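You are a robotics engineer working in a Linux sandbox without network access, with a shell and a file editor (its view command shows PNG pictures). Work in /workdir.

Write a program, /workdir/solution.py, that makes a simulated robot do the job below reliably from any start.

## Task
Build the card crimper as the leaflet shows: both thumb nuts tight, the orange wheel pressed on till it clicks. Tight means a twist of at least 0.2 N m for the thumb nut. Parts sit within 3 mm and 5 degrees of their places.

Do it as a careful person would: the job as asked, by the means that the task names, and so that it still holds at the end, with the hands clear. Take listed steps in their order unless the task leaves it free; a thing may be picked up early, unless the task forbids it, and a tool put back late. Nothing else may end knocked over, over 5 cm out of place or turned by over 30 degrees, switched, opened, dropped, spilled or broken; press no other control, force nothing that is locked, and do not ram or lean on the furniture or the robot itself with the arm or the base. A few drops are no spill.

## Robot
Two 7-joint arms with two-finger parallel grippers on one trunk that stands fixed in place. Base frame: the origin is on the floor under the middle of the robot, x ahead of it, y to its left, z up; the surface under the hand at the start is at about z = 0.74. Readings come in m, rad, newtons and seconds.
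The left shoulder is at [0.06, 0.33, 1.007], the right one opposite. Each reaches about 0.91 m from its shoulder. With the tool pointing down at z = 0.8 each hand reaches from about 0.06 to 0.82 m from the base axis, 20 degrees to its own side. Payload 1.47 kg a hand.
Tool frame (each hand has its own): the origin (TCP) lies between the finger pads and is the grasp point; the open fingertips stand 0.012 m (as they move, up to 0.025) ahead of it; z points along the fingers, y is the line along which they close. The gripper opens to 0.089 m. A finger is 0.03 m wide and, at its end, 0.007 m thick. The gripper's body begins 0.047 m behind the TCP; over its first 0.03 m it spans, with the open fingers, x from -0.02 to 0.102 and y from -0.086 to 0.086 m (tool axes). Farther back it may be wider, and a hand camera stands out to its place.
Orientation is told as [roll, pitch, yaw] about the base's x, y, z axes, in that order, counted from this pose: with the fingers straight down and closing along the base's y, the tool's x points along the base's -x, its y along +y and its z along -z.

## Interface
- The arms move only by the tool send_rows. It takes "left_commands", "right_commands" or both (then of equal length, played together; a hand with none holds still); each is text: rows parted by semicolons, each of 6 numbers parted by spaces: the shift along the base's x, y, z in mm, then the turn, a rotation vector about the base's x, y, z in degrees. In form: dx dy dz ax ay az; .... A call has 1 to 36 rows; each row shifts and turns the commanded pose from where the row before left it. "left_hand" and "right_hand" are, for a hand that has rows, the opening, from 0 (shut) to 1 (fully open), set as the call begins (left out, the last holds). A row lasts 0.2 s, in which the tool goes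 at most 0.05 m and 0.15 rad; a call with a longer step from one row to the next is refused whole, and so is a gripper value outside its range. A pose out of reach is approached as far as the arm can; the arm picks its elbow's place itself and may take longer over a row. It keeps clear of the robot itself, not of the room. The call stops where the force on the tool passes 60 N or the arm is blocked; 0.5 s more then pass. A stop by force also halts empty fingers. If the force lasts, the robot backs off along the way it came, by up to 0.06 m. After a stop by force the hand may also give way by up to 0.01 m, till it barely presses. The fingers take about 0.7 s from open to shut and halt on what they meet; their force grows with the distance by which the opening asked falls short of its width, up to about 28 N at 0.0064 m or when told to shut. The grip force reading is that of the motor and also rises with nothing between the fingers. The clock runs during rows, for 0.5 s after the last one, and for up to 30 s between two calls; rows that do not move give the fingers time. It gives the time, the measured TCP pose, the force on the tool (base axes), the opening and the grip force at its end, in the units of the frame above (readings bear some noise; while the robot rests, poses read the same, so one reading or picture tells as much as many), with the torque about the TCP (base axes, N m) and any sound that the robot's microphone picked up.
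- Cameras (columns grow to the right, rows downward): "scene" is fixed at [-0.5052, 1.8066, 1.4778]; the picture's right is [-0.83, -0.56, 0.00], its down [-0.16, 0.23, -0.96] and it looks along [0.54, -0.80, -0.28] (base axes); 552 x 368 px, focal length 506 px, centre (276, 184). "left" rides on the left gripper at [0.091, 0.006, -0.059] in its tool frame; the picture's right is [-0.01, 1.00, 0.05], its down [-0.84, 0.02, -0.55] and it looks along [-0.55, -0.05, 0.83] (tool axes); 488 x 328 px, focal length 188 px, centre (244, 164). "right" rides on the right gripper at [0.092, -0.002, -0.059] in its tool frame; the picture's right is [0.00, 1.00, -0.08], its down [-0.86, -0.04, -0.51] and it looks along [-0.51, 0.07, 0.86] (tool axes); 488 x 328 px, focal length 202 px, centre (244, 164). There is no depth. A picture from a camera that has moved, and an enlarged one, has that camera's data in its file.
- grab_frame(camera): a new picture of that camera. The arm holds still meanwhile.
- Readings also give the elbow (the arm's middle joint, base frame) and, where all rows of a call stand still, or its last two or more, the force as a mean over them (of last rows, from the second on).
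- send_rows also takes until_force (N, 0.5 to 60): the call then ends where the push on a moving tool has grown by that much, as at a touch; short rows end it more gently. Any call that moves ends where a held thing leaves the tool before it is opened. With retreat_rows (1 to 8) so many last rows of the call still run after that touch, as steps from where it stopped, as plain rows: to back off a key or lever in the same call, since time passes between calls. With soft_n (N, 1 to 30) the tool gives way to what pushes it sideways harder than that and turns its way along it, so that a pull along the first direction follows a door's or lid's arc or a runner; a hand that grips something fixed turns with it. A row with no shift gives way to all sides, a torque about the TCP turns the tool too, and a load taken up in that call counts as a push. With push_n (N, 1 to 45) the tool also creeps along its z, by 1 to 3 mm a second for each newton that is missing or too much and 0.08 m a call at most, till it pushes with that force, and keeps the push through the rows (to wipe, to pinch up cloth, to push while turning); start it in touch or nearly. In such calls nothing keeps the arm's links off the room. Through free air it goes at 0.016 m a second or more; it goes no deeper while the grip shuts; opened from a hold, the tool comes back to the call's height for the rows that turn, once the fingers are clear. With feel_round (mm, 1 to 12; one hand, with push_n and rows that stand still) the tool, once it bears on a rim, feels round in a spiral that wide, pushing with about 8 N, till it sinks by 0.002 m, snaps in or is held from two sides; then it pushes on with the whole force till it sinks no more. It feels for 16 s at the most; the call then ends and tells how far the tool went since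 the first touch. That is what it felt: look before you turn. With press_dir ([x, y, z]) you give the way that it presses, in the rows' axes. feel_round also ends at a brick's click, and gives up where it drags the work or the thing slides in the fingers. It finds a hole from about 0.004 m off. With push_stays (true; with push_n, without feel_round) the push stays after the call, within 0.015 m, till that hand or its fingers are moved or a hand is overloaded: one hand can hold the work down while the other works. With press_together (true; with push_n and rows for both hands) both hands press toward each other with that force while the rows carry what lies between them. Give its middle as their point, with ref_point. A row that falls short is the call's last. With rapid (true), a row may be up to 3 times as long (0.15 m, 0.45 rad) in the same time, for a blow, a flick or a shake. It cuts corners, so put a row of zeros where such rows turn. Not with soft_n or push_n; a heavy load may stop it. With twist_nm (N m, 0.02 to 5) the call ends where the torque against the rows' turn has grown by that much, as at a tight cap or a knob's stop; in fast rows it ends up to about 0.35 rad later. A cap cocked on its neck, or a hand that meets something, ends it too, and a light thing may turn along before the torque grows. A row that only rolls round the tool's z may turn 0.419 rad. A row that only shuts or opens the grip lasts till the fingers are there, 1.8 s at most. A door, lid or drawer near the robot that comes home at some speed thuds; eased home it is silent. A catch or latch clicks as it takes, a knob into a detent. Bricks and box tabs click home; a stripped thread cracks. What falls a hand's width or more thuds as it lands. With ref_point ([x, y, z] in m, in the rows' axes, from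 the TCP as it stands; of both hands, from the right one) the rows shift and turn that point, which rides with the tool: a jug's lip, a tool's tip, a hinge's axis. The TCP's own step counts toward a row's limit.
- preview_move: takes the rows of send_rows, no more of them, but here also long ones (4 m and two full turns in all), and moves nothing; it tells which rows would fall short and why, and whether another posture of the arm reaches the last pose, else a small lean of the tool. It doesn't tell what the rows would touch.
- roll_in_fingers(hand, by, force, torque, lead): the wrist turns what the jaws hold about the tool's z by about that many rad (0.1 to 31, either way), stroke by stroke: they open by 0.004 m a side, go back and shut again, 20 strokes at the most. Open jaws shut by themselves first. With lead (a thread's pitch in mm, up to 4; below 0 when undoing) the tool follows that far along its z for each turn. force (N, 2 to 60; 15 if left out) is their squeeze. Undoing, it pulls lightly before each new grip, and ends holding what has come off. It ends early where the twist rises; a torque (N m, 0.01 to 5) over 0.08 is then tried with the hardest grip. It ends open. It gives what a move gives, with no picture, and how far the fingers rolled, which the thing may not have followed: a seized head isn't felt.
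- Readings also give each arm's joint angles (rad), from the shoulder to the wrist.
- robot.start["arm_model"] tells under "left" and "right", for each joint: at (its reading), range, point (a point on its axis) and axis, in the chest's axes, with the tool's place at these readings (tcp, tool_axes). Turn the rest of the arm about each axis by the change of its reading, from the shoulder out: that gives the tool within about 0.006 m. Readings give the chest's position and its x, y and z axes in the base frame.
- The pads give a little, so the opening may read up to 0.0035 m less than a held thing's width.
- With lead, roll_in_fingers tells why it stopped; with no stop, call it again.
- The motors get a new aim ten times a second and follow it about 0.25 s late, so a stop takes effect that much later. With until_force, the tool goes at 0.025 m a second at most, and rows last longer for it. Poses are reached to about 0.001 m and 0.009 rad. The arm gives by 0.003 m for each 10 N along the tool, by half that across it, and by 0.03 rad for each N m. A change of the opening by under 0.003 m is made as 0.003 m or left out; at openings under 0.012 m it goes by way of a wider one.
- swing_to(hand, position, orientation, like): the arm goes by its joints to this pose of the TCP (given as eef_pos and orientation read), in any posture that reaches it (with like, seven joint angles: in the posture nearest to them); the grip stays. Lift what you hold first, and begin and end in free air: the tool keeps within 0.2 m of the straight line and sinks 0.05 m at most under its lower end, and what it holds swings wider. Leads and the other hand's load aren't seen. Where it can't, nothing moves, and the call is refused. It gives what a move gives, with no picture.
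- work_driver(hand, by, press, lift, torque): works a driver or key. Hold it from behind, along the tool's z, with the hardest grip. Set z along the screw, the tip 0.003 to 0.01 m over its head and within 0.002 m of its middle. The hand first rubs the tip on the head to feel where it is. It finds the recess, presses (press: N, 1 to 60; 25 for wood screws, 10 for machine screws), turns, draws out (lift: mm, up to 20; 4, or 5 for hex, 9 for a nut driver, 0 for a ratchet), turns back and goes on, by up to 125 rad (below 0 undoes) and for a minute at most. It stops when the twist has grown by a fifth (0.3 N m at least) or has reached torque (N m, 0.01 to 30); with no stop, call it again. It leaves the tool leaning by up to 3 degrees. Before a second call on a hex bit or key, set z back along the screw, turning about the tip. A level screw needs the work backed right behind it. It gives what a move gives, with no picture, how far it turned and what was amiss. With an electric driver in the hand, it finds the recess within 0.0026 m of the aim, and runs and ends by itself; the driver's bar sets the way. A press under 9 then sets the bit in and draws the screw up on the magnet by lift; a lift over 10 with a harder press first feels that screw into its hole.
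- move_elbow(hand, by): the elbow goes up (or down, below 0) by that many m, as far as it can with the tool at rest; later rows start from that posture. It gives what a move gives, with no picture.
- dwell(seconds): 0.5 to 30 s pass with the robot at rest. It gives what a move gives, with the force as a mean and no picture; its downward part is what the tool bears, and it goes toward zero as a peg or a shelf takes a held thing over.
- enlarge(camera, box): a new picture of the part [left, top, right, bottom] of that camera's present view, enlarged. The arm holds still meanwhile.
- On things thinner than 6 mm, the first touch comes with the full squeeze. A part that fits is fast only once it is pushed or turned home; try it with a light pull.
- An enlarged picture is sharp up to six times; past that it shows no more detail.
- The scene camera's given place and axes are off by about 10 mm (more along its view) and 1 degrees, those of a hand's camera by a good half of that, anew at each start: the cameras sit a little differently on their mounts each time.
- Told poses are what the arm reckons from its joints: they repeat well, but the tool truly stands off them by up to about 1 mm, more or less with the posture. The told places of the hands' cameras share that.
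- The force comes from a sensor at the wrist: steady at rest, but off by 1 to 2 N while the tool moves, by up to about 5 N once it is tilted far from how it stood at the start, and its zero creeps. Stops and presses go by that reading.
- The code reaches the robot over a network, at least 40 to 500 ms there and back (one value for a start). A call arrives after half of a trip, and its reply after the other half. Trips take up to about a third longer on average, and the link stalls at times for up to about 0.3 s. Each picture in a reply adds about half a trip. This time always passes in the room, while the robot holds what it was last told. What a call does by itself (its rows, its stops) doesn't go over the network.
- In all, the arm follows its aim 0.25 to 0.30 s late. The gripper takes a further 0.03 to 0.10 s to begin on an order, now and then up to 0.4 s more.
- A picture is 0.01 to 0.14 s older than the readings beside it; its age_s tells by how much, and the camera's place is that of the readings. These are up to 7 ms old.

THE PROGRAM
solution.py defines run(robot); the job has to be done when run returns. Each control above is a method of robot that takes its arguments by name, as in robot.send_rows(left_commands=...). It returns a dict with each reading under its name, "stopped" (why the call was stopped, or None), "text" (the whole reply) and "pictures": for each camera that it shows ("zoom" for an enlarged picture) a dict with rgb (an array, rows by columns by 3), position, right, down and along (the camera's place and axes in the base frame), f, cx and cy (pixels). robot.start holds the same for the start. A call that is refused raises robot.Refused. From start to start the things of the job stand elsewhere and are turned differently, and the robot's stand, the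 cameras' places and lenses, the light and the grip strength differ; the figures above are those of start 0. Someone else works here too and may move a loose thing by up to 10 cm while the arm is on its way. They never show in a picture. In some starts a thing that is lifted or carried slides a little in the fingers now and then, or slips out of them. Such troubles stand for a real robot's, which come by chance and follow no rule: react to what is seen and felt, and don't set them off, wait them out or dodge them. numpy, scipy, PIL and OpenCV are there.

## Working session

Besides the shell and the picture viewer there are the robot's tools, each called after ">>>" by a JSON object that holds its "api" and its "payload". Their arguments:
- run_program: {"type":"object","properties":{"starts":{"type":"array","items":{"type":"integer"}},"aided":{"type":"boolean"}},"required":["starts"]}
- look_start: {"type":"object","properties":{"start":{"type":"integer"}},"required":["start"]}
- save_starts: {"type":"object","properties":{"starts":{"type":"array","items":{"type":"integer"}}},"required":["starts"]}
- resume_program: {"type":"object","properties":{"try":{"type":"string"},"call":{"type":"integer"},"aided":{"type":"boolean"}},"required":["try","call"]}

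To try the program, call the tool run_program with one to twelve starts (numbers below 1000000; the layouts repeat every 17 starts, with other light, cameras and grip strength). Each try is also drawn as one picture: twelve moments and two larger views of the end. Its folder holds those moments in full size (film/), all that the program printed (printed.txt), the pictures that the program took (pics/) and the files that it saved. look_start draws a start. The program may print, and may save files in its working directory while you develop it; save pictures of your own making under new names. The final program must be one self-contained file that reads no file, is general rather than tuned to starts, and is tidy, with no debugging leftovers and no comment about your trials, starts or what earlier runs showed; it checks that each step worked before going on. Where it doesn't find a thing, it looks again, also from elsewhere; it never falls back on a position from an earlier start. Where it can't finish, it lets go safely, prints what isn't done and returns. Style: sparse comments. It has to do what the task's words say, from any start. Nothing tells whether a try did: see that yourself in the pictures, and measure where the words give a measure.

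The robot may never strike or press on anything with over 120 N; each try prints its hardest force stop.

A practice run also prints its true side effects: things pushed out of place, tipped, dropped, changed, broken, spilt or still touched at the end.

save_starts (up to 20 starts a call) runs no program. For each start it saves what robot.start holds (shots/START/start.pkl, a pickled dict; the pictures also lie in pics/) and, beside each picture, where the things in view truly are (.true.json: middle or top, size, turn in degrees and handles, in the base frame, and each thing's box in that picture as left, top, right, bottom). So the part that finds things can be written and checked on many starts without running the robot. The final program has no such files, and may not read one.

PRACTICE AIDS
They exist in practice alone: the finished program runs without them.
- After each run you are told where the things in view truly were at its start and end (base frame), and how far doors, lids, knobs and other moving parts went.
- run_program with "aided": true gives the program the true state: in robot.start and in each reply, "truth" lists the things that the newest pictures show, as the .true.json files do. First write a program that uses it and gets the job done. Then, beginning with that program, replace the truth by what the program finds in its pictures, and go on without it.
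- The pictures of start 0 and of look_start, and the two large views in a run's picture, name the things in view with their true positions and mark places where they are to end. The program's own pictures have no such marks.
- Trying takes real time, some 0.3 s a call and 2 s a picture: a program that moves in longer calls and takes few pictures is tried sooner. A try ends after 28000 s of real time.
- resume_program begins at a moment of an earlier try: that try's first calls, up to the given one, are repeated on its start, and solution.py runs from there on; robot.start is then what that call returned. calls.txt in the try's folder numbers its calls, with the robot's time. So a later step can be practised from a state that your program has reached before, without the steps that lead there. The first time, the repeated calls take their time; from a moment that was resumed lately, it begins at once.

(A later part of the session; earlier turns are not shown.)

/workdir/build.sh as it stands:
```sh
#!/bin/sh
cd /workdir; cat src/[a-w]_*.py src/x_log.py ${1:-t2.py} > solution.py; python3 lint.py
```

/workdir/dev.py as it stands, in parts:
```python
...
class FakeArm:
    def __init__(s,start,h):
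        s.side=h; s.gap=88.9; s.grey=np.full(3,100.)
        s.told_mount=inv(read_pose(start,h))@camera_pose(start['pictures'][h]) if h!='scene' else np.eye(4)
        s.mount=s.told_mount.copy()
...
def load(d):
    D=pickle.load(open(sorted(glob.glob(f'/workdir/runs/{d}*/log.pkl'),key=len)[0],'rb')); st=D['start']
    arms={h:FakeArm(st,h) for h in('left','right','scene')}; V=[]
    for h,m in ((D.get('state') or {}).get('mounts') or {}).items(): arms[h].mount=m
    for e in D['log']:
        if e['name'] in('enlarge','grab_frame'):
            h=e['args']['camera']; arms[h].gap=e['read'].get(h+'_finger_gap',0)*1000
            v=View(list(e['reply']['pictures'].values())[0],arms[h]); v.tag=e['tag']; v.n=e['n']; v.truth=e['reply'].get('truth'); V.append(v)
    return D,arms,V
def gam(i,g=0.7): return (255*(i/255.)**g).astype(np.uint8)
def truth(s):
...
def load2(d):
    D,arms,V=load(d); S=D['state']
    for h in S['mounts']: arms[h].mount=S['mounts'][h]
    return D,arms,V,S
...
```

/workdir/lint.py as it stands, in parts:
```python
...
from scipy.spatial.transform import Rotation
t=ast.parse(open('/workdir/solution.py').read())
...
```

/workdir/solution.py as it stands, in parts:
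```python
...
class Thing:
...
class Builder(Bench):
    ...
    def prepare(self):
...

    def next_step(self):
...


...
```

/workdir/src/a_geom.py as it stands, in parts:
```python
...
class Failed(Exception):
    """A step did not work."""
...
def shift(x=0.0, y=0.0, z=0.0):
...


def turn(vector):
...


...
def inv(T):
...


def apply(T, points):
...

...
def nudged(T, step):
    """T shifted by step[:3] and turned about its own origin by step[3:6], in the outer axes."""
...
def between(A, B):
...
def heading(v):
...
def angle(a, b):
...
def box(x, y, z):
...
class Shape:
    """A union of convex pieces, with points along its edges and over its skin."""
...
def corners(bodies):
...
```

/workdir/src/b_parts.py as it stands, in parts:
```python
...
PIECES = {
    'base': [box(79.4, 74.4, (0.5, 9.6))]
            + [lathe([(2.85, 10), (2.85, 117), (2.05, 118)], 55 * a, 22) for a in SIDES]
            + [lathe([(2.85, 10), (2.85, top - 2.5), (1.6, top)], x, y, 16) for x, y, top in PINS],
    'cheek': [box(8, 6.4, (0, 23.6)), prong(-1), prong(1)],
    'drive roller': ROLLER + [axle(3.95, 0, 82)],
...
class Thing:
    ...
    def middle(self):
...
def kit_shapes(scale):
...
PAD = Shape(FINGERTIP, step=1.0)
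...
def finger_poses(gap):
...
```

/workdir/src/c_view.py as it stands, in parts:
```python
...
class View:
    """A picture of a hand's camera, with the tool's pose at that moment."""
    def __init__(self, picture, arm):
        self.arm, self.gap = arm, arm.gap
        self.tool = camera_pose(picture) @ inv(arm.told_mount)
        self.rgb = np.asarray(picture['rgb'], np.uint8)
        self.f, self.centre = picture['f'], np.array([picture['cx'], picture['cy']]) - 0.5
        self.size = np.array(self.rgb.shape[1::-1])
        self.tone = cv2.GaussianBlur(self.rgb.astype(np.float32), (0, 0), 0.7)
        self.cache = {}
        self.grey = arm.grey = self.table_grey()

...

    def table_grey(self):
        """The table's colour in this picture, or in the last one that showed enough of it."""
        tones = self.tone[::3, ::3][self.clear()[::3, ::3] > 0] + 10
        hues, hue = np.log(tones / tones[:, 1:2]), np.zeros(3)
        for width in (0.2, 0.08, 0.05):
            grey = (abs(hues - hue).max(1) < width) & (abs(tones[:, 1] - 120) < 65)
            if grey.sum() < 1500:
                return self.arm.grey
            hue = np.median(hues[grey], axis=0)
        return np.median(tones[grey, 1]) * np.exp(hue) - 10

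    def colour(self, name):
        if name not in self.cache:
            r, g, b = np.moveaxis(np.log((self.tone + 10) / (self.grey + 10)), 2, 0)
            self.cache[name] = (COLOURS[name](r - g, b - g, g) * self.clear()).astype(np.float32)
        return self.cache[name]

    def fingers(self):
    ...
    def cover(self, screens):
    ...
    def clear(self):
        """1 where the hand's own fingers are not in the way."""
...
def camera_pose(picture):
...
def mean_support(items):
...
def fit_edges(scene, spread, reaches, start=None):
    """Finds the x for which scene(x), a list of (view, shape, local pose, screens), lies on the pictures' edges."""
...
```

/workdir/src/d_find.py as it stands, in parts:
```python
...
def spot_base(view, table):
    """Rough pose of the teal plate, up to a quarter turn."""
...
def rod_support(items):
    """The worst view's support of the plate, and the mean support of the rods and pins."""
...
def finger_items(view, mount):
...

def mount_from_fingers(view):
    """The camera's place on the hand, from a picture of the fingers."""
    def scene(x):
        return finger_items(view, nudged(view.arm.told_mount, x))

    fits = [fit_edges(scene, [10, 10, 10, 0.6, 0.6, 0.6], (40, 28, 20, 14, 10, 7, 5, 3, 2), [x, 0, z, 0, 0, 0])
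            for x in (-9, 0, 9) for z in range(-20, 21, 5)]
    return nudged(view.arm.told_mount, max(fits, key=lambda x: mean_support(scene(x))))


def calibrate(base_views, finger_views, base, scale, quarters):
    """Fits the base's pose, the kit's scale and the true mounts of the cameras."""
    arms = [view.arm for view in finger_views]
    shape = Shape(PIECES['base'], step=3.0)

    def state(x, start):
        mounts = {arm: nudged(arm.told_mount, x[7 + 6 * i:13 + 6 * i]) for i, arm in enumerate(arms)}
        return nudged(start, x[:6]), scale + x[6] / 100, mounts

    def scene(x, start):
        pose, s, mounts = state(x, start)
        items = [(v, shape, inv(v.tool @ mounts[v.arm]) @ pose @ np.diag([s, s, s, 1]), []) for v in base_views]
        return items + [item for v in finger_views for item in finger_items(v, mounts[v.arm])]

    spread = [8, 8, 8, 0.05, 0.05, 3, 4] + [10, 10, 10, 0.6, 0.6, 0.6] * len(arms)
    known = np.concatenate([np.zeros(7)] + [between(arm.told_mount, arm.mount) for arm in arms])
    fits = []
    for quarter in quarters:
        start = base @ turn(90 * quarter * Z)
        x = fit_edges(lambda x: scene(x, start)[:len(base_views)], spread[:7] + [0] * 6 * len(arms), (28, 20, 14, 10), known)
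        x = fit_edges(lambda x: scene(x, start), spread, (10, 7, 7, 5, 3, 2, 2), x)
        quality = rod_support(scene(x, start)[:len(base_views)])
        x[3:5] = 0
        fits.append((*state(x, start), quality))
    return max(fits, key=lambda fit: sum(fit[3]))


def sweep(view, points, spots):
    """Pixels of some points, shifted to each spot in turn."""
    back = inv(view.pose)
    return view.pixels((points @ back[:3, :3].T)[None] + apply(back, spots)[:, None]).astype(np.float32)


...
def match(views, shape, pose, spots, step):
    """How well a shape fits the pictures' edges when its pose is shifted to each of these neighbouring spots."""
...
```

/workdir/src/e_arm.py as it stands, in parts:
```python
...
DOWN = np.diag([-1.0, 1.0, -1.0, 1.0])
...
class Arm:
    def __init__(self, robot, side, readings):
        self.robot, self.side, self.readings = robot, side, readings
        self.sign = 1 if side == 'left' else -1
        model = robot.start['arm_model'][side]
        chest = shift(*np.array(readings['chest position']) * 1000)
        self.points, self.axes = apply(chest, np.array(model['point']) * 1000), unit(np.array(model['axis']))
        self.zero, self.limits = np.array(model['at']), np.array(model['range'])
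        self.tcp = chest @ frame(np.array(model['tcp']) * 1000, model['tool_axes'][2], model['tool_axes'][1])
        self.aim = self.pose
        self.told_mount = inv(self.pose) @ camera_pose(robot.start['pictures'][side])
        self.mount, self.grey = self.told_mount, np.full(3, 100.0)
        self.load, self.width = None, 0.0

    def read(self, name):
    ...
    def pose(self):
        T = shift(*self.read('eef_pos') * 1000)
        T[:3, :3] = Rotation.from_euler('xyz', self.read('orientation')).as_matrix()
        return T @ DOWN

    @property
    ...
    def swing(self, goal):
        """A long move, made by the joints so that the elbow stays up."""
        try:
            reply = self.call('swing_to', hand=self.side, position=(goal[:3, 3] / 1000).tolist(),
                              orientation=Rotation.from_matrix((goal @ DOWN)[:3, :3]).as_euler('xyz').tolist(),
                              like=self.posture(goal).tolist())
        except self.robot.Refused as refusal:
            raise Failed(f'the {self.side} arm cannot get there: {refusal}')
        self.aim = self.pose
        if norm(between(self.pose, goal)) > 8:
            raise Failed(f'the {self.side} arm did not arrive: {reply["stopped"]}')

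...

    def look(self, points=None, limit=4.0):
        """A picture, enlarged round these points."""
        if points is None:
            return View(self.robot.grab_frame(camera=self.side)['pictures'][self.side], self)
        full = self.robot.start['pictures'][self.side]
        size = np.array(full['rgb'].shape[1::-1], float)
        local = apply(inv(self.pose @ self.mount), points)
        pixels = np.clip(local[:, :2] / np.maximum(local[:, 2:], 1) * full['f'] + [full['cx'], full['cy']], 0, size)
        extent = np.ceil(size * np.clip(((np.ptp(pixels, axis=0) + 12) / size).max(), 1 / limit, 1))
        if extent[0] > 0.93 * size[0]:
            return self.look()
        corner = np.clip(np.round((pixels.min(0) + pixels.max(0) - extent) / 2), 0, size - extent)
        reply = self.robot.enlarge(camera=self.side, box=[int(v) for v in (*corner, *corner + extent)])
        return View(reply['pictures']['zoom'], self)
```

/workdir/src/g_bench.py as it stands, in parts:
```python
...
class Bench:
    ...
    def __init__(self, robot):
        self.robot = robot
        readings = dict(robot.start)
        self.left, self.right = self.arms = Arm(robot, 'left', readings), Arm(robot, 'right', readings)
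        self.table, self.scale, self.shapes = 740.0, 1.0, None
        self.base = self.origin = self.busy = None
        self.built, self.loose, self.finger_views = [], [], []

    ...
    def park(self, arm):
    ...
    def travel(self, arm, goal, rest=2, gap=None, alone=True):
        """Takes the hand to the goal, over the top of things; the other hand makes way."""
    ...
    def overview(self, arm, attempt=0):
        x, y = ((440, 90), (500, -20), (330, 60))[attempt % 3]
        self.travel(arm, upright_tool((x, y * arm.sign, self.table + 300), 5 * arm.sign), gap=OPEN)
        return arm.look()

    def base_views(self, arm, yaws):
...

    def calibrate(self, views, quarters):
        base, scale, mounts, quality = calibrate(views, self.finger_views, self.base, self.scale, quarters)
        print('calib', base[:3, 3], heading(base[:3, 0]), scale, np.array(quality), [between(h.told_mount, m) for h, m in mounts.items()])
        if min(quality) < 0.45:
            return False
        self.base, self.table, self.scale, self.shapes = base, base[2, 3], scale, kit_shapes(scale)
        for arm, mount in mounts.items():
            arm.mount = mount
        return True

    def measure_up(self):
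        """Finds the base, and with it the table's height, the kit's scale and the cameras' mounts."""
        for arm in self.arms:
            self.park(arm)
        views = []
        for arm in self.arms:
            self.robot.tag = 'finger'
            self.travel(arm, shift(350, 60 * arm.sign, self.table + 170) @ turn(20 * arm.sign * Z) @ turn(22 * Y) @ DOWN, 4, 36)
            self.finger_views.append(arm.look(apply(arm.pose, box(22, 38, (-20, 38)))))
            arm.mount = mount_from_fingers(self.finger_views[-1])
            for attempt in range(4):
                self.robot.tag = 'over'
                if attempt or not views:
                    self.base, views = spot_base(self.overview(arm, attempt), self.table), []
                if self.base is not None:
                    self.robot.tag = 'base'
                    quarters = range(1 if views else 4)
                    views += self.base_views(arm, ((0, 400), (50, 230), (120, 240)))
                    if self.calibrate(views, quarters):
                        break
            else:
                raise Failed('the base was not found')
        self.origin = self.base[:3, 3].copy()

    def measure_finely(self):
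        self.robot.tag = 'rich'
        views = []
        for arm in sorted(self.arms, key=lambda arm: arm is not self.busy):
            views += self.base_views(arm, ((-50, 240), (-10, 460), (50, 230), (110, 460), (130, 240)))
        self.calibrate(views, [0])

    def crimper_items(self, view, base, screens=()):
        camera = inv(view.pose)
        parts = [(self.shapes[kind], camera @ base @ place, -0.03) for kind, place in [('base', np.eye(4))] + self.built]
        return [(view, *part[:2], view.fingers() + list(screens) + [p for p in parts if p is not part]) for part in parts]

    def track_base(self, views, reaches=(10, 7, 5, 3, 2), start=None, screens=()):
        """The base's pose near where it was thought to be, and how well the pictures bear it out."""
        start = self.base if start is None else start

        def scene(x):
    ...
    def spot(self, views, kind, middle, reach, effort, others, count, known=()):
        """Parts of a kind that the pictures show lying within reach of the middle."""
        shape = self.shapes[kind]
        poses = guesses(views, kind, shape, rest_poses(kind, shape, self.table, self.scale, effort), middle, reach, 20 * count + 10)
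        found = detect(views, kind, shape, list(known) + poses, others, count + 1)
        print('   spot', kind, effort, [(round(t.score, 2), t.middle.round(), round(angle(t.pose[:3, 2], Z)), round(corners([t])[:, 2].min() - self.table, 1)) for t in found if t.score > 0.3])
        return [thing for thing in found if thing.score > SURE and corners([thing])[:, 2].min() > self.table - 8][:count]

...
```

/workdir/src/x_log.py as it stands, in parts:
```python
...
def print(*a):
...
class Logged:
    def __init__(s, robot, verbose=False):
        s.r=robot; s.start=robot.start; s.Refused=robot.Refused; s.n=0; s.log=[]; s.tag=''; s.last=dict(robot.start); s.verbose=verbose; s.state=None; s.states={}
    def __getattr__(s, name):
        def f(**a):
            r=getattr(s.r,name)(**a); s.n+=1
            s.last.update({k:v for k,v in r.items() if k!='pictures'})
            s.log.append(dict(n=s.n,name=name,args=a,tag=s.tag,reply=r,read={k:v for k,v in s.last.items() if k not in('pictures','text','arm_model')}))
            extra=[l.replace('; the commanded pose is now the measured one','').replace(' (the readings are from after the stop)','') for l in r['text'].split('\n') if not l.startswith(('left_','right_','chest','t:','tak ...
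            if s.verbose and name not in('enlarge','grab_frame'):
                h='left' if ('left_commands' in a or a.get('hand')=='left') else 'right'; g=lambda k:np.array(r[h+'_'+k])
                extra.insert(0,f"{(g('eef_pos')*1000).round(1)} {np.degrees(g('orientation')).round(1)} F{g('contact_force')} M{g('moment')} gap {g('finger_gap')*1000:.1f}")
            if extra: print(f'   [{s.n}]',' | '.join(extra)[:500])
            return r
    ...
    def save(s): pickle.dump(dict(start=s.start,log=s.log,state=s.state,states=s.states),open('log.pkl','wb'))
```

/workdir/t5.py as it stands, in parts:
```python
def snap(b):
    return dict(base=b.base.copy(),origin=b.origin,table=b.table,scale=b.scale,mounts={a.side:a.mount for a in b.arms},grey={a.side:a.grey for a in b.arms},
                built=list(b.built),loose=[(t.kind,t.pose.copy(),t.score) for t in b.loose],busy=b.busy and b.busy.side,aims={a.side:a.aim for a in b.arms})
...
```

View /tmp/m.png

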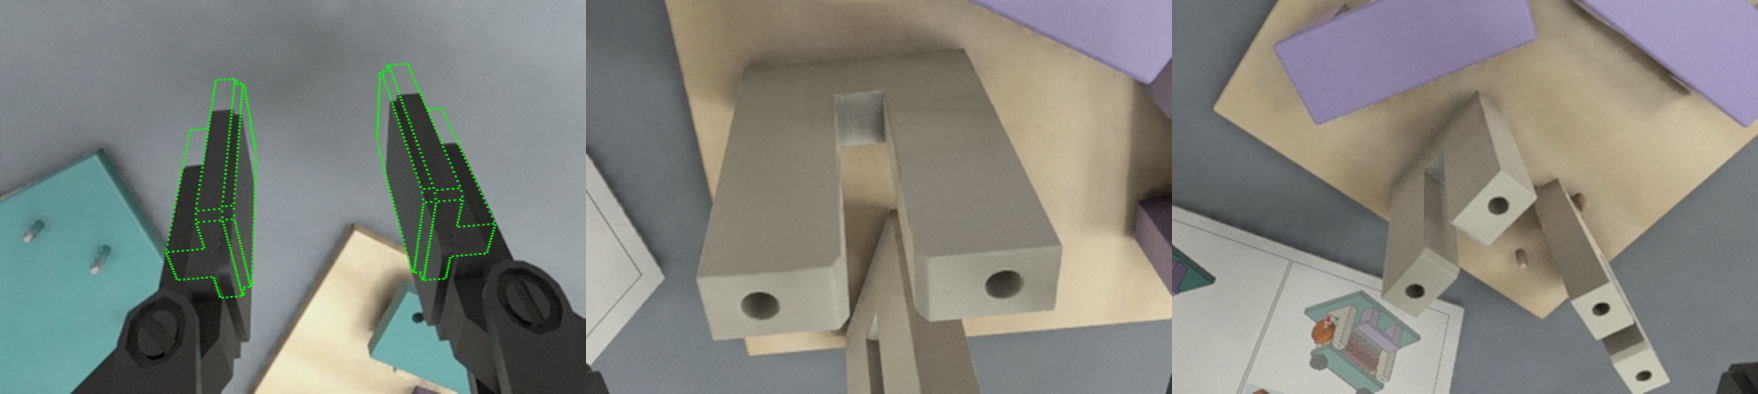

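```bash
cd /workdir && export OMP_NUM_THREADS=1 OPENBLAS_NUM_THREADS=1 && python3 - <<'E'
s=open('src/d_find.py').read()
a=s.index("def mount_from_fingers"); b=s.index("def sweep")
s=s[:a]+'''def mount_from_fingers(view):
    """The camera's place on the hand, from a picture of the fingers."""
    def scene(x):
        return finger_items(view, nudged(view.arm.told_mount, x))

    dark = view.tone.max(2) < 0.65 * view.grey[1]
    fits = [fit_edges(scene, [10, 10, 10, 0.6, 0.6, 0.6], (10, 7, 5, 3, 2),
                      fit_edges(scene, [10, 10, 0, 0, 0, 0], (40, 28, 20, 14), [x, 0, z, 0, 0, 0]))
            for x in (-9, 0, 9) for z in range(-21, 22, 3)]
    return nudged(view.arm.told_mount, max(fits, key=lambda x: mean_support(scene(x)) + 3 * dark[view.cover(scene(x)) > 0].mean()))


def calibrate(views, finger_view, base, scale):
    """Fits the base's pose, the kit's scale and a camera's true mount, and tells how well they fit."""
    arm, shape = finger_view.arm, Shape(PIECES['base'], step=3.0)

    def base_items(x):
        pose = nudged(base, x[:6]) @ np.diag([scale + x[6] / 100] * 3 + [1])
        return [(view, shape, inv(view.tool @ nudged(arm.told_mount, x[7:])) @ pose, []) for view in views]

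    spread = [8, 8, 8, 0.05, 0.05, 3, 4]
    x = fit_edges(base_items, spread + [0] * 6, (28, 20, 14, 10), np.r_[np.zeros(7), between(arm.told_mount, arm.mount)])
    x = fit_edges(lambda x: base_items(x) + finger_items(finger_view, nudged(arm.told_mount, x[7:])),
                  spread + [10, 10, 10, 0.6, 0.6, 0.6], (10, 7, 7, 5, 3, 2, 2), x)
    return nudged(base, x[:6] * (1, 1, 1, 0, 0, 1)), scale + x[6] / 100, nudged(arm.told_mount, x[7:]), rod_support(base_items(x))


'''+s[b:]
open('src/d_find.py','w').write(s)

s=open('src/g_bench.py').read()
a=s.index("    def calibrate"); b=s.index("    def crimper_items")
s=s[:a]+'''    def measure_up(self):
        """Finds the base, and with it the table's height, the kit's scale and the cameras' mounts."""
        for arm in self.arms:
            self.park(arm)
        for arm in self.arms:
            self.robot.tag = 'finger'
            self.travel(arm, shift(350, 60 * arm.sign, self.table + 170) @ turn(20 * arm.sign * Z) @ turn(22 * Y) @ DOWN, 4, 36)
            self.finger_views[arm] = arm.look(apply(arm.pose, box(22, 38, (-20, 38))))
            arm.mount = mount_from_fingers(self.finger_views[arm])
            for attempt in range(5):
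                self.robot.tag = 'over'
                if attempt or self.base is None:
                    self.base = spot_base(self.overview(arm, attempt), self.table)
                if self.base is not None:
                    self.robot.tag = 'base'
                    views = self.base_views(arm, ((0, 400), (50, 230), (120, 240)))
                    fits = [calibrate(views, self.finger_views[arm], self.base @ turn(yaw * Z), self.scale) for yaw in range(0, 360, 90)]
                    base, scale, mount, quality = max(fits, key=lambda fit: sum(fit[3]))
                    print('calib', base[:3, 3], heading(base[:3, 0]), scale * 100, np.array(quality), between(arm.told_mount, mount))
                    if min(quality) > 0.45:
                        break
            else:
                raise Failed('the base was not found')
            self.base, self.table, self.scale, arm.mount = base, base[2, 3], scale, mount
        self.shapes, self.origin = kit_shapes(self.scale), self.base[:3, 3].copy()

    def measure_finely(self):
        """Measures again where the work is done, and makes the arms agree on where the base is."""
        self.robot.tag = 'rich'
        fits = {}
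        for arm in sorted(self.arms, key=lambda arm: arm is not self.busy):
            views = self.base_views(arm, ((130, 240), (110, 460), (50, 230), (-30, 460), (-60, 240)))
            base, scale, mount, quality = calibrate(views, self.finger_views[arm], self.base, self.scale)
            print('calib', base[:3, 3], heading(base[:3, 0]), scale * 100, np.array(quality), between(arm.told_mount, mount))
            if min(quality) > 0.45:
                fits[arm], arm.mount, self.base = np.r_[base[:3, 3], scale], mount, base
        if fits:
            mean = np.mean(list(fits.values()), axis=0)
            self.base[:3, 3], self.table, self.scale, self.shapes = mean[:3], mean[2], mean[3], kit_shapes(mean[3])
            for arm, fit in fits.items():
                arm.offset = shift(*(mean - fit)[:3])
                arm.aim = arm.offset @ arm.aim

'''+s[b:]
s=s.replace("self.built, self.loose, self.finger_views = [], [], []","self.built, self.loose, self.finger_views = [], [], {}")
s=s.replace("[(round(t.score, 2), t.middle.round(), round(angle(t.pose[:3, 2], Z)), round(corners([t])[:, 2].min() - self.table, 1)) for t in found if t.score > 0.3])","*[f'{t.score:.2f} {t.middle.round().astype(int)} T{angle(t.pose[:3, 2], Z):.0f} h{corners([t])[:, 2].min() - self.table:.1f};' for t in found if t.score > 0.3])")
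open('src/g_bench.py','w').write(s)

s=open('src/e_arm.py').read()
s=s.replace("        self.aim = self.pose\n        self.told_mount","        self.offset = np.eye(4)\n        self.aim = self.pose\n        self.told_mount")
s=s.replace("self.mount, self.grey = self.told_mount, np.full(3, 100.0)","self.mount, self.hues = self.told_mount, []")
s=s.replace("        return T @ DOWN\n","        return self.offset @ T @ DOWN\n")
s=s.replace("position=(goal[:3, 3] / 1000).tolist()","position=((goal - self.offset)[:3, 3] / 1000).tolist()")
a=s.index("    def look(")
s=s[:a]+'''    def look(self, points, limit=4.0):
        """A picture, enlarged round these points."""
        full = self.robot.start['pictures'][self.side]
        size = np.array(full['rgb'].shape[1::-1], float)
        local = apply(inv(self.pose @ self.mount), points)
        pixels = np.clip(local[:, :2] / np.maximum(local[:, 2:], 1) * full['f'] + [full['cx'], full['cy']], 0, size)
        extent = np.ceil(size * np.clip(((np.ptp(pixels, axis=0) + 12) / size).max(), 1 / limit, 0.94))
        corner = np.clip(np.round((pixels.min(0) + pixels.max(0) - extent) / 2), 0, size - extent)
        reply = self.robot.enlarge(camera=self.side, box=[int(v) for v in (*corner, *corner + extent)])
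        return View(reply['pictures']['zoom'], self)


'''
open('src/e_arm.py','w').write(s)
s=open('src/g_bench.py').read()
s=s.replace("return arm.look()","return arm.look(apply(arm.pose @ arm.mount, [Z]), 1)")
open('src/g_bench.py','w').write(s)

s=open('src/c_view.py').read()
s=s.replace("self.tool = camera_pose(picture)","self.tool = arm.offset @ camera_pose(picture)").replace("self.grey = arm.grey = self.table_grey()","self.grey = self.table_grey(arm.hues)")
a=s.index("    def table_grey"); b=s.index("    def colour")
s=s[:a]+'''    def table_grey(self, known):
        """The table's colour: its hue from the camera's first pictures, which show much of it, its brightness from this."""
        tones = self.tone[::3, ::3][self.clear()[::3, ::3] > 0] + 10
        tones = tones[abs(tones[:, 1] - 125) < 70]
        hues, hue = np.log(tones / tones[:, 1:2]), np.zeros(3)
        if len(known) < 9:
            for width in (0.2, 0.08, 0.05):
                hue = np.median(np.vstack([hue, hues[abs(hues - hue).max(1) < width]]), axis=0)
            known.append(hue)
        hue = np.median(known, axis=0)
        return np.median(np.r_[tones[abs(hues - hue).max(1) < 0.05, 1], [105] * 1000]) * np.exp(hue) - 10

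'''+s[b:]
open('src/c_view.py','w').write(s)
s=open('dev.py').read()
s=s.replace("s.grey=np.full(3,100.)","s.hues=[]; s.offset=np.eye(4)")
s=s.replace("""            h=e['args']['camera'];""","""            h=e['args']['camera']
            if e['tag'] not in('finger','over','base','drag','rich'): arms[h].offset=(D.get('state') or {}).get('offsets',{}).get(h,np.eye(4))
            if len(arms[h].hues)==0 and e['tag']!='finger': arms[h].hues=list((D.get('state') or {}).get('hues',{}).get(h,[]))
            pass;""")
open('dev.py','w').write(s)
s=open('t5.py').read()
s=s.replace("grey={a.side:a.grey for a in b.arms}","hues={a.side:a.hues for a in b.arms},offsets={a.side:a.offset for a in b.arms}")
open('t5.py','w').write(s)
E
cat > fing.py <<'E'
exec(open('/workdir/dev.py').read())
for d in sys.argv[1:]:
    D,arms,V,S=load2(d); o=[]
    for v in V:
        if v.tag=='finger':
            t0=time.time(); m=mount_from_fingers(v); it=finger_items(v,m)
            o.append(f"{between(S['mounts'][v.arm.side],m)[:3].round(1)} {mean_support(it):.2f} {(v.tone.max(2)<0.65*v.grey[1])[v.cover(it)>0].mean():.2f}")
    print(d,*o,round(time.time()-t0),flush=True)
E
(python3 fing.py 019_start2 019_start13 017_start0 017_start1 017_start3 017_start5 > /tmp/a.txt &  python3 fing.py 017_start7 017_start9 017_start10 017_start12 017_start14 017_start16 > /tmp/b.txt; wait); cat /tmp/a.txt /tmp/b.txt; ./build.sh t5.py
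```

```text
Traceback (most recent call last):
  File "/workdir/fing.py", line 6, in <module>
    t0=time.time(); m=mount_from_fingers(v); it=finger_items(v,m)
                      ~~~~~~~~~~~~~~~~~~^^^
  File "/workdir/src/d_find.py", line 43, in mount_from_fingers
    return nudged(view.arm.told_mount, max(fits, key=lambda x: mean_support(scene(x)) + 3 * dark[view.cover(scene(x)) > 0].mean()))
                                       ~~~^^^^^^^^^^^^^^^^^^^^^^^^^^^^^^^^^^^^^^^^^^^^^^^^^^^^^^^^^^^^^^^^^^^^^^^^^^^^^^^^^^^^^^^^
  File "/workdir/src/d_find.py", line 43, in <lambda>
    return nudged(view.arm.told_mount, max(fits, key=lambda x: mean_support(scene(x)) + 3 * dark[view.cover(scene(x)) > 0].mean()))
                                                                                                 ~~~~~~~~~~^^^^^^^^^^
  File "/workdir/src/c_view.py", line 84, in cover
    for piece in shape.pieces:
                 ^^^^^^^^^^^^
AttributeError: 'View' object has no attribute 'pieces'
Traceback (most recent call last):
  File "/workdir/fing.py", line 6, in <module>
    t0=time.time(); m=mount_from_fingers(v); it=finger_items(v,m)
                      ~~~~~~~~~~~~~~~~~~^^^
  File "/workdir/src/d_find.py", line 43, in mount_from_fingers
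    return nudged(view.arm.told_mount, max(fits, key=lambda x: mean_support(scene(x)) + 3 * dark[view.cover(scene(x)) > 0].mean()))
                                       ~~~^^^^^^^^^^^^^^^^^^^^^^^^^^^^^^^^^^^^^^^^^^^^^^^^^^^^^^^^^^^^^^^^^^^^^^^^^^^^^^^^^^^^^^^^
  File "/workdir/src/d_find.py", line 43, in <lambda>
    return nudged(view.arm.told_mount, max(fits, key=lambda x: mean_support(scene(x)) + 3 * dark[view.cover(scene(x)) > 0].mean()))
                                                                                                 ~~~~~~~~~~^^^^^^^^^^
  File "/workdir/src/c_view.py", line 84, in cover
    for piece in shape.pieces:
                 ^^^^^^^^^^^^
AttributeError: 'View' object has no attribute 'pieces'
```

```bash
cd /workdir && export OMP_NUM_THREADS=1 OPENBLAS_NUM_THREADS=1 && python3 - <<'E'
s=open('src/d_find.py').read()
s=s.replace('''    dark = view.tone.max(2) < 0.65 * view.grey[1]
''','''    def merit(x):
        covered = view.tone[view.cover(item[1:] for item in scene(x)) > 0].max(1)
        return mean_support(scene(x)) + 3 * (covered < 0.65 * view.grey[1]).sum() / (len(covered) + 1)

''').replace("key=lambda x: mean_support(scene(x)) + 3 * dark[view.cover(scene(x)) > 0].mean()))","key=merit))")
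open('src/d_find.py','w').write(s)
E
sed -i 's/v.cover(it)/v.cover(i[1:] for i in it)/' fing.py
(python3 fing.py 019_start2 019_start13 017_start0 017_start1 017_start3 017_start5 > /tmp/a.txt 2>&1 &  python3 fing.py 017_start7 017_start9 017_start10 017_start12 017_start14 017_start16 > /tmp/b.txt 2>&1; wait); tail -qn6 /tmp/a.txt /tmp/b.txt; ./build.sh t5.py
```

```text
019_start2 [ 0.3  0.  -5.5] 0.47 0.89 [-0.1 -0.2 -0. ] 0.74 0.97 2
019_start13 [-0.  -0.1  0.4] 0.71 0.98 [-2.8 -1.9  3.2] 0.45 0.95 2
017_start0 [-0.1  0.2 -0. ] 0.76 0.97 [ 0.1 -0.2  0.2] 0.77 0.95 2
017_start1 [0.7 0.  1.5] 0.79 0.99 [ 0.6 -0.1  0.5] 0.71 0.99 2
017_start3 [-0.2 -0.  -0.3] 0.88 0.98 [-0.3  0.  -0.6] 0.77 0.97 2
017_start5 [-0.4 -0.4 -0.3] 0.82 0.98 [-0.4  0.2 -0.7] 0.71 0.98 2
017_start7 [0.2 0.5 0.2] 0.76 0.98 [ 0.  -0.1  0. ] 0.72 0.98 2
017_start9 [-0.3  0.1 -0.2] 0.83 0.98 [0.1 0.1 0.4] 0.79 0.98 2
017_start10 [-0.1 -0.1 -0.5] 0.73 0.98 [-0.1 -0.1  0.1] 0.72 0.99 2
017_start12 [-0.4  0.  -0.2] 0.76 0.99 [-0.2  0.2 -0.5] 0.79 0.98 1
017_start14 [-0.5 -0.1 -0.4] 0.73 0.98 [0.5 0.1 0.5] 0.76 0.98 2
017_start16 [-0.1  0.2  0.1] 0.78 0.96 [-0.  -0.  -0.1] 0.77 0.98 2
```

```bash
cd /workdir && export OMP_NUM_THREADS=1 OPENBLAS_NUM_THREADS=1 && python3 - <<'E'
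s=open('src/d_find.py').read()
a=s.index("    def merit(x):"); b=s.index("def calibrate")
s=s[:a]+'''    fits = []
    for z in np.arange(-24, 25):
        shifts = np.mgrid[-20:21, -18:19, z:z + 1].reshape(3, -1).T
        scores = sum(match([view], PAD, view.tool @ finger, -shifts @ view.tool[:3, :3].T, 1.5) for finger in finger_poses(view.gap))
        fits.append(fit_edges(scene, [10, 10, 10, 0.6, 0.6, 0.6], (7, 5, 3, 2), np.r_[shifts[scores.argmax()], 0, 0, 0]))
    return nudged(view.arm.told_mount, max(fits, key=lambda x: mean_support(scene(x))))


'''+s[b:]
open('src/d_find.py','w').write(s)
E
sed -i 's/t0=time.time(); m=/t0=time.time(); v.arm.mount=v.arm.told_mount; m=/' fing.py
(python3 fing.py 019_start2 019_start13 017_start0 017_start1 017_start3 017_start5 > /tmp/a.txt 2>&1 &  python3 fing.py 017_start7 017_start9 017_start10 017_start12 017_start14 017_start16 > /tmp/b.txt 2>&1; wait); tail -qn6 /tmp/a.txt /tmp/b.txt; ./build.sh t5.py
```

```text
019_start2 [0.1 0.  0.4] 0.71 0.97 [-0.  -0.1  0.1] 0.74 0.97 1
019_start13 [-0.1 -0.1  0.4] 0.71 0.98 [-0.4 -0.  -0.6] 0.73 0.98 1
017_start0 [-0.4  0.2 -0.8] 0.77 0.97 [ 0.1 -0.2  0.1] 0.78 0.95 1
017_start1 [0.7 0.  1.4] 0.79 0.98 [ 0.5 -0.1  0.5] 0.71 0.99 1
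017_start3 [-0.2  0.  -0.3] 0.88 0.98 [-0.3  0.  -0.5] 0.77 0.97 1
017_start5 [-0.3 -0.4 -0.2] 0.82 0.98 [-0.5  0.2 -0.7] 0.71 0.98 1
017_start7 [0.3 0.6 0.7] 0.76 0.98 [-0.3 -0.1 -0.5] 0.72 0.98 1
017_start9 [-0.6  0.  -0.9] 0.83 0.98 [0.1 0.1 0.4] 0.79 0.98 1
017_start10 [-0.  -0.1 -0.3] 0.73 0.98 [-0.1 -0.1 -0. ] 0.72 0.99 1
017_start12 [-0.5  0.  -0.4] 0.76 0.99 [-0.1  0.2 -0.5] 0.79 0.98 1
017_start14 [-0.5 -0.  -0.6] 0.73 0.98 [0.5 0.1 0.6] 0.76 0.98 1
017_start16 [-0.1  0.2  0.1] 0.78 0.96 [-0.  -0.  -0.1] 0.77 0.98 1
```

```bash
cd /workdir && cat > t5.py <<'E'
def snap(b):
    return dict(base=b.base.copy(),origin=b.origin,table=b.table,scale=b.scale,mounts={a.side:a.mount for a in b.arms},hues={a.side:a.hues for a in b.arms},offsets={a.side:a.offset for a in b.arms},
                built=list(b.built),loose=[(t.kind,t.pose.copy(),t.score) for t in b.loose],busy=b.busy and b.busy.side,aims={a.side:a.aim for a in b.arms})
RESUME=None
UPTO=12
VERBOSE=False
#OPTS
def restore(robot):
    import base64,zlib
    start,S=pickle.loads(zlib.decompress(base64.b64decode(RESUME))); now=robot.start; robot.start=start
    b=Builder(robot); b.left.readings.update(now)
    b.base,b.origin,b.table,b.scale,b.built=S['base'],S['origin'],S['table'],S['scale'],S['built']; b.shapes=kit_shapes(b.scale)
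    b.loose=[Thing(k,b.shapes[k],p,s) for k,p,s in S['loose']]
    for a in b.arms:
        a.mount,a.hues,a.offset,a.aim=S['mounts'][a.side],S['hues'][a.side],S['offsets'][a.side],S['aims'][a.side]
        if a.side==S['busy']: b.busy=a
    return b
def run(robot):
    robot=Logged(robot)
    try:
        if RESUME: b=restore(robot)
        else: b=Builder(robot); b.prepare()
        robot.verbose=VERBOSE
        while len(b.built)<UPTO:
            robot.state=robot.states[robot.n]=snap(b); t0=time.process_time(); robot.limit=robot.n+260
            b.next_step(); print('  cpu',time.process_time()-t0)
        robot.states[robot.n]=snap(b); print('END call',robot.n)
    except Exception: print(traceback.format_exc()[-700:])
    finally: robot.save()
E
sed -i "s/            r=getattr(s.r,name)(\*\*a); s.n+=1/            if s.n>s.limit: raise RuntimeError('dev call limit')\n            r=getattr(s.r,name)(**a); s.n+=1/; s/s.states={}/s.states={}; s.limit=1e9/" src/x_log.py
cat > mk.py <<'E'
#!/usr/bin/env python3
# usage: mk.py [RUN CALL] [NAME=VALUE ...]   builds the dev solution.py
import sys,pickle,base64,zlib,os,numpy as np
a=[x for x in sys.argv[1:] if '=' not in x]; o=[x for x in sys.argv[1:] if '=' in x]
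if a:
    D=pickle.load(open(f'/workdir/runs/{a[0]}/log.pkl','rb')); st=dict(D['start'])
    st['pictures']={k:dict(v,rgb=np.zeros_like(v['rgb'])) for k,v in st['pictures'].items()}
    o.append('RESUME=%r'%base64.b64encode(zlib.compress(pickle.dumps((st,D['states'][int(a[1])])))))
open('/tmp/tail.py','w').write(open('/workdir/t5.py').read().replace('#OPTS','\n'.join(o)))
os.system('/workdir/build.sh /tmp/tail.py')
E
chmod +x mk.py; ./mk.py UPTO=9
```

```text
attr? decompress 1432
attr? b64decode 1432
```

>>> {"api": "run_program", "payload": {"starts": [2,13]}}

```text
start 2: the program ran to its end; ended at 312 s after 139 calls; force stops 0; side effects: crimp cheek1 is still touched; picture: runs/020_start2/film.png
truly, at the start (base frame, m): crimper base middle [0.563, -0.048, 0.805], turned -48.0 degrees; slotted cheek middle [0.694, 0.263, 0.796], turned 148.0 degrees; bearing block middle [0.518, -0.318, 0.764], turned 71.0 degrees; feed table middle [0.63, 0.135, 0.773], turned 137.0 degrees; slotted cheek middle [0.68, 0.177, 0.796], turned 77.0 degrees; bearing block middle [0.57, -0.22, 0.764], turned 114.0 degrees; feed table middle [0.578, 0.235, 0.773], turned 83.0 degrees; long drive roller middle [0.68, -0.306, 0.773], turned 14.0 degrees; red roller middle [0.61, -0.315, 0.773], turned -166.0 degrees; top bar middle [0.511, 0.225, 0.768], turned 80.0 degrees; thumb nut middle [0.656, -0.187, 0.76], turned -91.0 degrees; thumb nut middle [0.496, -0.269, 0.76], turned -57.0 degrees; hand wheel middle [0.558, -0.421, 0.765], turned -71.0 degrees; peg board middle [0.609, 0.205, 0.753], turned -103.0 degrees; roller board middle [0.59, -0.32, 0.758], turned -76.0 degrees
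truly, at the end (base frame, m): crimper base middle [0.387, -0.056, 0.805], turned -54.0 degrees; slotted cheek middle [0.694, 0.263, 0.796], turned 148.0 degrees; bearing block middle [0.518, -0.318, 0.764], turned 71.0 degrees; feed table middle [0.63, 0.135, 0.773], turned 137.0 degrees; slotted cheek middle [0.354, -0.007, 0.925], turned 126.0 degrees; bearing block middle [0.57, -0.22, 0.764], turned 114.0 degrees; feed table middle [0.578, 0.235, 0.773], turned 83.0 degrees; long drive roller middle [0.68, -0.306, 0.773], turned 14.0 degrees; red roller middle [0.61, -0.315, 0.773], turned -166.0 degrees; top bar middle [0.511, 0.225, 0.768], turned 80.0 degrees; thumb nut middle [0.656, -0.187, 0.76], turned -91.0 degrees; thumb nut middle [0.496, -0.269, 0.76], turned -57.0 degrees; hand wheel middle [0.558, -0.421, 0.765], turned -71.0 degrees; green tea towel middle [0.554, -0.567, 0.762], its own corners [[0.44, -0.607, 0.753], [0.518, -0.525, 0.742], [0.629, -0.545, 0.742], [0.608, -0.702, 0.743]], 31% lying open; peg board middle [0.609, 0.205, 0.753], turned -103.0 degrees; roller board middle [0.59, -0.32, 0.758], turned -76.0 degrees

start 13: the program ran to its end; ended at 804 s after 386 calls; force stops 0; side effects: none; picture: runs/020_start13/film.png
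truly, at the start (base frame, m): crimper base middle [0.603, -0.043, 0.808], turned -84.0 degrees; slotted cheek middle [0.734, 0.33, 0.8], turned -90.0 degrees; bearing block middle [0.758, -0.149, 0.768], turned 154.0 degrees; feed table middle [0.743, 0.17, 0.777], turned -147.0 degrees; slotted cheek middle [0.724, 0.234, 0.8], turned 172.0 degrees; bearing block middle [0.553, -0.368, 0.758], turned 29.0 degrees; feed table middle [0.643, 0.35, 0.777], turned 89.0 degrees; long drive roller middle [0.775, -0.255, 0.776], turned 11.0 degrees; red roller middle [0.705, -0.261, 0.776], turned -169.0 degrees; top bar middle [0.578, 0.264, 0.772], turned 95.0 degrees; thumb nut middle [0.564, -0.225, 0.764], turned 145.0 degrees; thumb nut middle [0.632, -0.249, 0.764], turned -133.0 degrees; hand wheel middle [0.699, -0.373, 0.768], turned 38.0 degrees; peg board middle [0.66, 0.265, 0.757], turned -89.0 degrees; roller board middle [0.685, -0.265, 0.762], turned -79.0 degrees
truly, at the end (base frame, m): crimper base middle [0.41, -0.031, 0.808], turned -71.0 degrees; slotted cheek middle [0.43, -0.087, 0.803], turned 108.0 degrees; bearing block middle [0.43, -0.087, 0.835], turned 107.0 degrees; feed table middle [0.464, -0.013, 0.78], turned 109.0 degrees; slotted cheek middle [0.392, 0.025, 0.803], turned 109.0 degrees; bearing block middle [0.392, 0.025, 0.834], turned 109.0 degrees; feed table middle [0.357, -0.05, 0.78], turned -71.0 degrees; long drive roller middle [0.414, -0.039, 0.788], turned -161.0 degrees; red roller middle [0.411, -0.031, 0.816], turned 19.0 degrees; top bar middle [0.422, -0.028, 0.852], turned -72.0 degrees; thumb nut middle [0.563, -0.225, 0.764], turned 145.0 degrees; thumb nut middle [0.631, -0.249, 0.764], turned -133.0 degrees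; hand wheel middle [0.699, -0.373, 0.768], turned 38.0 degrees; roller board middle [0.684, -0.265, 0.762], turned -79.0 degrees; peg board middle [0.66, 0.265, 0.757], turned -89.0 degrees; green tea towel middle [0.651, -0.527, 0.766], its own corners [[0.54, -0.574, 0.757], [0.614, -0.487, 0.746], [0.725, -0.5, 0.746], [0.714, -0.658, 0.747]], 31% lying open
```

```bash
cd /workdir && cut -c1-200 runs/020_start2/log.txt | grep -v "spot .* 0$" | head -90
```

```text
calib [563.51 -48.04 743.29] -47.72 106.6 [0.78 0.78] [ 1.65 -6.81  3.09 -0.05  0.33 -0.05]
calib [563.36 -47.58 741.54] -47.57 107.04 [0.77 0.79] [-5.24  3.49  8.51  0.64  0.29 -0.12]
tow right [-32.11 -57.05  22.8 ] 0.0 26.1 183.36 [1.32 1.02 0.   0.   0.   0.2 ] 0.61
  gap 6.4
  predicted [387.4  -56.81 741.54] -56.45
find_base [387.17 -55.37 741.54] -54.22 [0.79 0.26 0.6  0.19]
calib [387.4  -55.25 743.74] -54.61 106.42 [0.66 0.76] [-4.95  4.    8.75  0.57  0.06  0.24]
calib [387.1  -55.51 744.17] -54.22 106.4 [0.71 0.77] [ 1.8  -6.99  3.26 -0.03  0.23 -0.17]
   spot top bar 0 0.80 [512 225 768] T0 h20.0; 0.48 [441 -24 759] T0 h10.8;
   spot feed table 0 0.69 [631 135 773] T3 h6.0; 0.68 [578 236 773] T2 h7.0;
   spot cheek 0 0.76 [681 178 796] T0 h7.7; 0.77 [694 263 796] T0 h7.7; 0.37 [811 -18 798] T2 h9.1;
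   spot drive roller 0 0.40 [787  -1 766] T0 h7.9; 0.39 [781 101 755] T3 h-5.0;
   spot board 0 0.84 [610 205 747] T0 h-1.8;
   spot red roller 0 0.80 [ 611 -314  771] T0 h13.1;
   spot wheel 0 0.76 [ 558 -420  763] T0 h6.1;
   spot drive roller 0 0.73 [ 680 -305  772] T0 h13.6; 0.38 [761 -98 758] T0 h0.1;
   spot block 0 0.64 [ 519 -317  763] T0 h6.4; 0.58 [ 570 -219  763] T0 h6.3;
   spot nut 0 0.83 [ 657 -186  759] T0 h6.5; 0.78 [ 496 -267  759] T0 h6.2;
   spot board 0 0.80 [ 591 -319  746] T0 h-2.8;
STEP cheek 0 call 99
   spot cheek 0 0.78 [680 177 796] T0 h7.7;
  plan cheek left ((0, 0, 68), 64, 0, 0, 12) cost 0.0 lean 0.0 0.0 gaps 20.0 20.0
  pick 0.72 [-0.15 -0.34  0.    0.    0.    0.45]
  held 0.77 [-1.14  0.27  0.26 -0.05  0.34  1.06]
  base 0.81 [ 0.01 -0.16  0.    0.    0.   -0.07]
   [120] stopped in row 9 (left hand): the force on the tool changed by as much as was asked; the commanded pose now lies on the row's line, as far along as the tool got
  lowered 112.18 [-0.1 -0.3 -0.9] True
  held 0.77 [ 0.01 -0.02 -0.01  0.   -0.    0.05]
  base 0.82 [ 0.09  0.26  0.    0.    0.   -0.01]
   [126] stopped in row 12 (left hand): the force on the tool changed by as much as was asked; the commanded pose now lies on the row's line, as far along as the tool got
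  lowered 98.2 [ 0.1 -0.2  0.2] True
  held 0.76 [ 0.03  0.   -0.06  0.05 -0.04 -0.03]
  base 0.82 [ 0.02 -0.05  0.    0.    0.   -0.  ]
   [132] stopped in row 12 (left hand): the force on the tool changed by as much as was asked; the commanded pose now lies on the row's line, as far along as the tool got
  lowered 98.76 [-0.1 -0.2  0.4] True
  held 0.77 [ 0.01 -0.   -0.05  0.04 -0.05  0.  ]
  base 0.82 [ 0.24 -0.22  0.    0.    0.    0.  ]
   [138] stopped in row 12 (left hand): the force on the tool changed by as much as was asked; the commanded pose now lies on the row's line, as far along as the tool got
  lowered 98.51 [-0.1 -0.2  0.5] True
Traceback (most recent call last):
  File "solution.py", line 1448, in run
    b.next_step(); print('  cpu',time.process_time()-t0)
    ~~~~~~~~~~~^^
  File "solution.py", line 1398, in next_step
    self.fit_part(kind, shift(*place[:3, 3] * (self.scale - 1)) @ place, depth * self.scale)
    ~~~~~~~~~~~~~^^^^^^^^^^^^^^^^^^^^^^^^^^^^^^^^^^^^^^^^^^^^^^^^^^^^^^^^^^^^^^^^^^^^^^^^^^^
  File "solution.py", line 1378, in fit_part
    self.insert(plan, depth)
    ~~~~~~~~~~~^^^^^^^^^^^^^
  File "solution.py", line 1344, in insert
    raise Failed(f'the {plan.thing.kind} does not go in')
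<run_path>.Failed: the cheek does not go in
```

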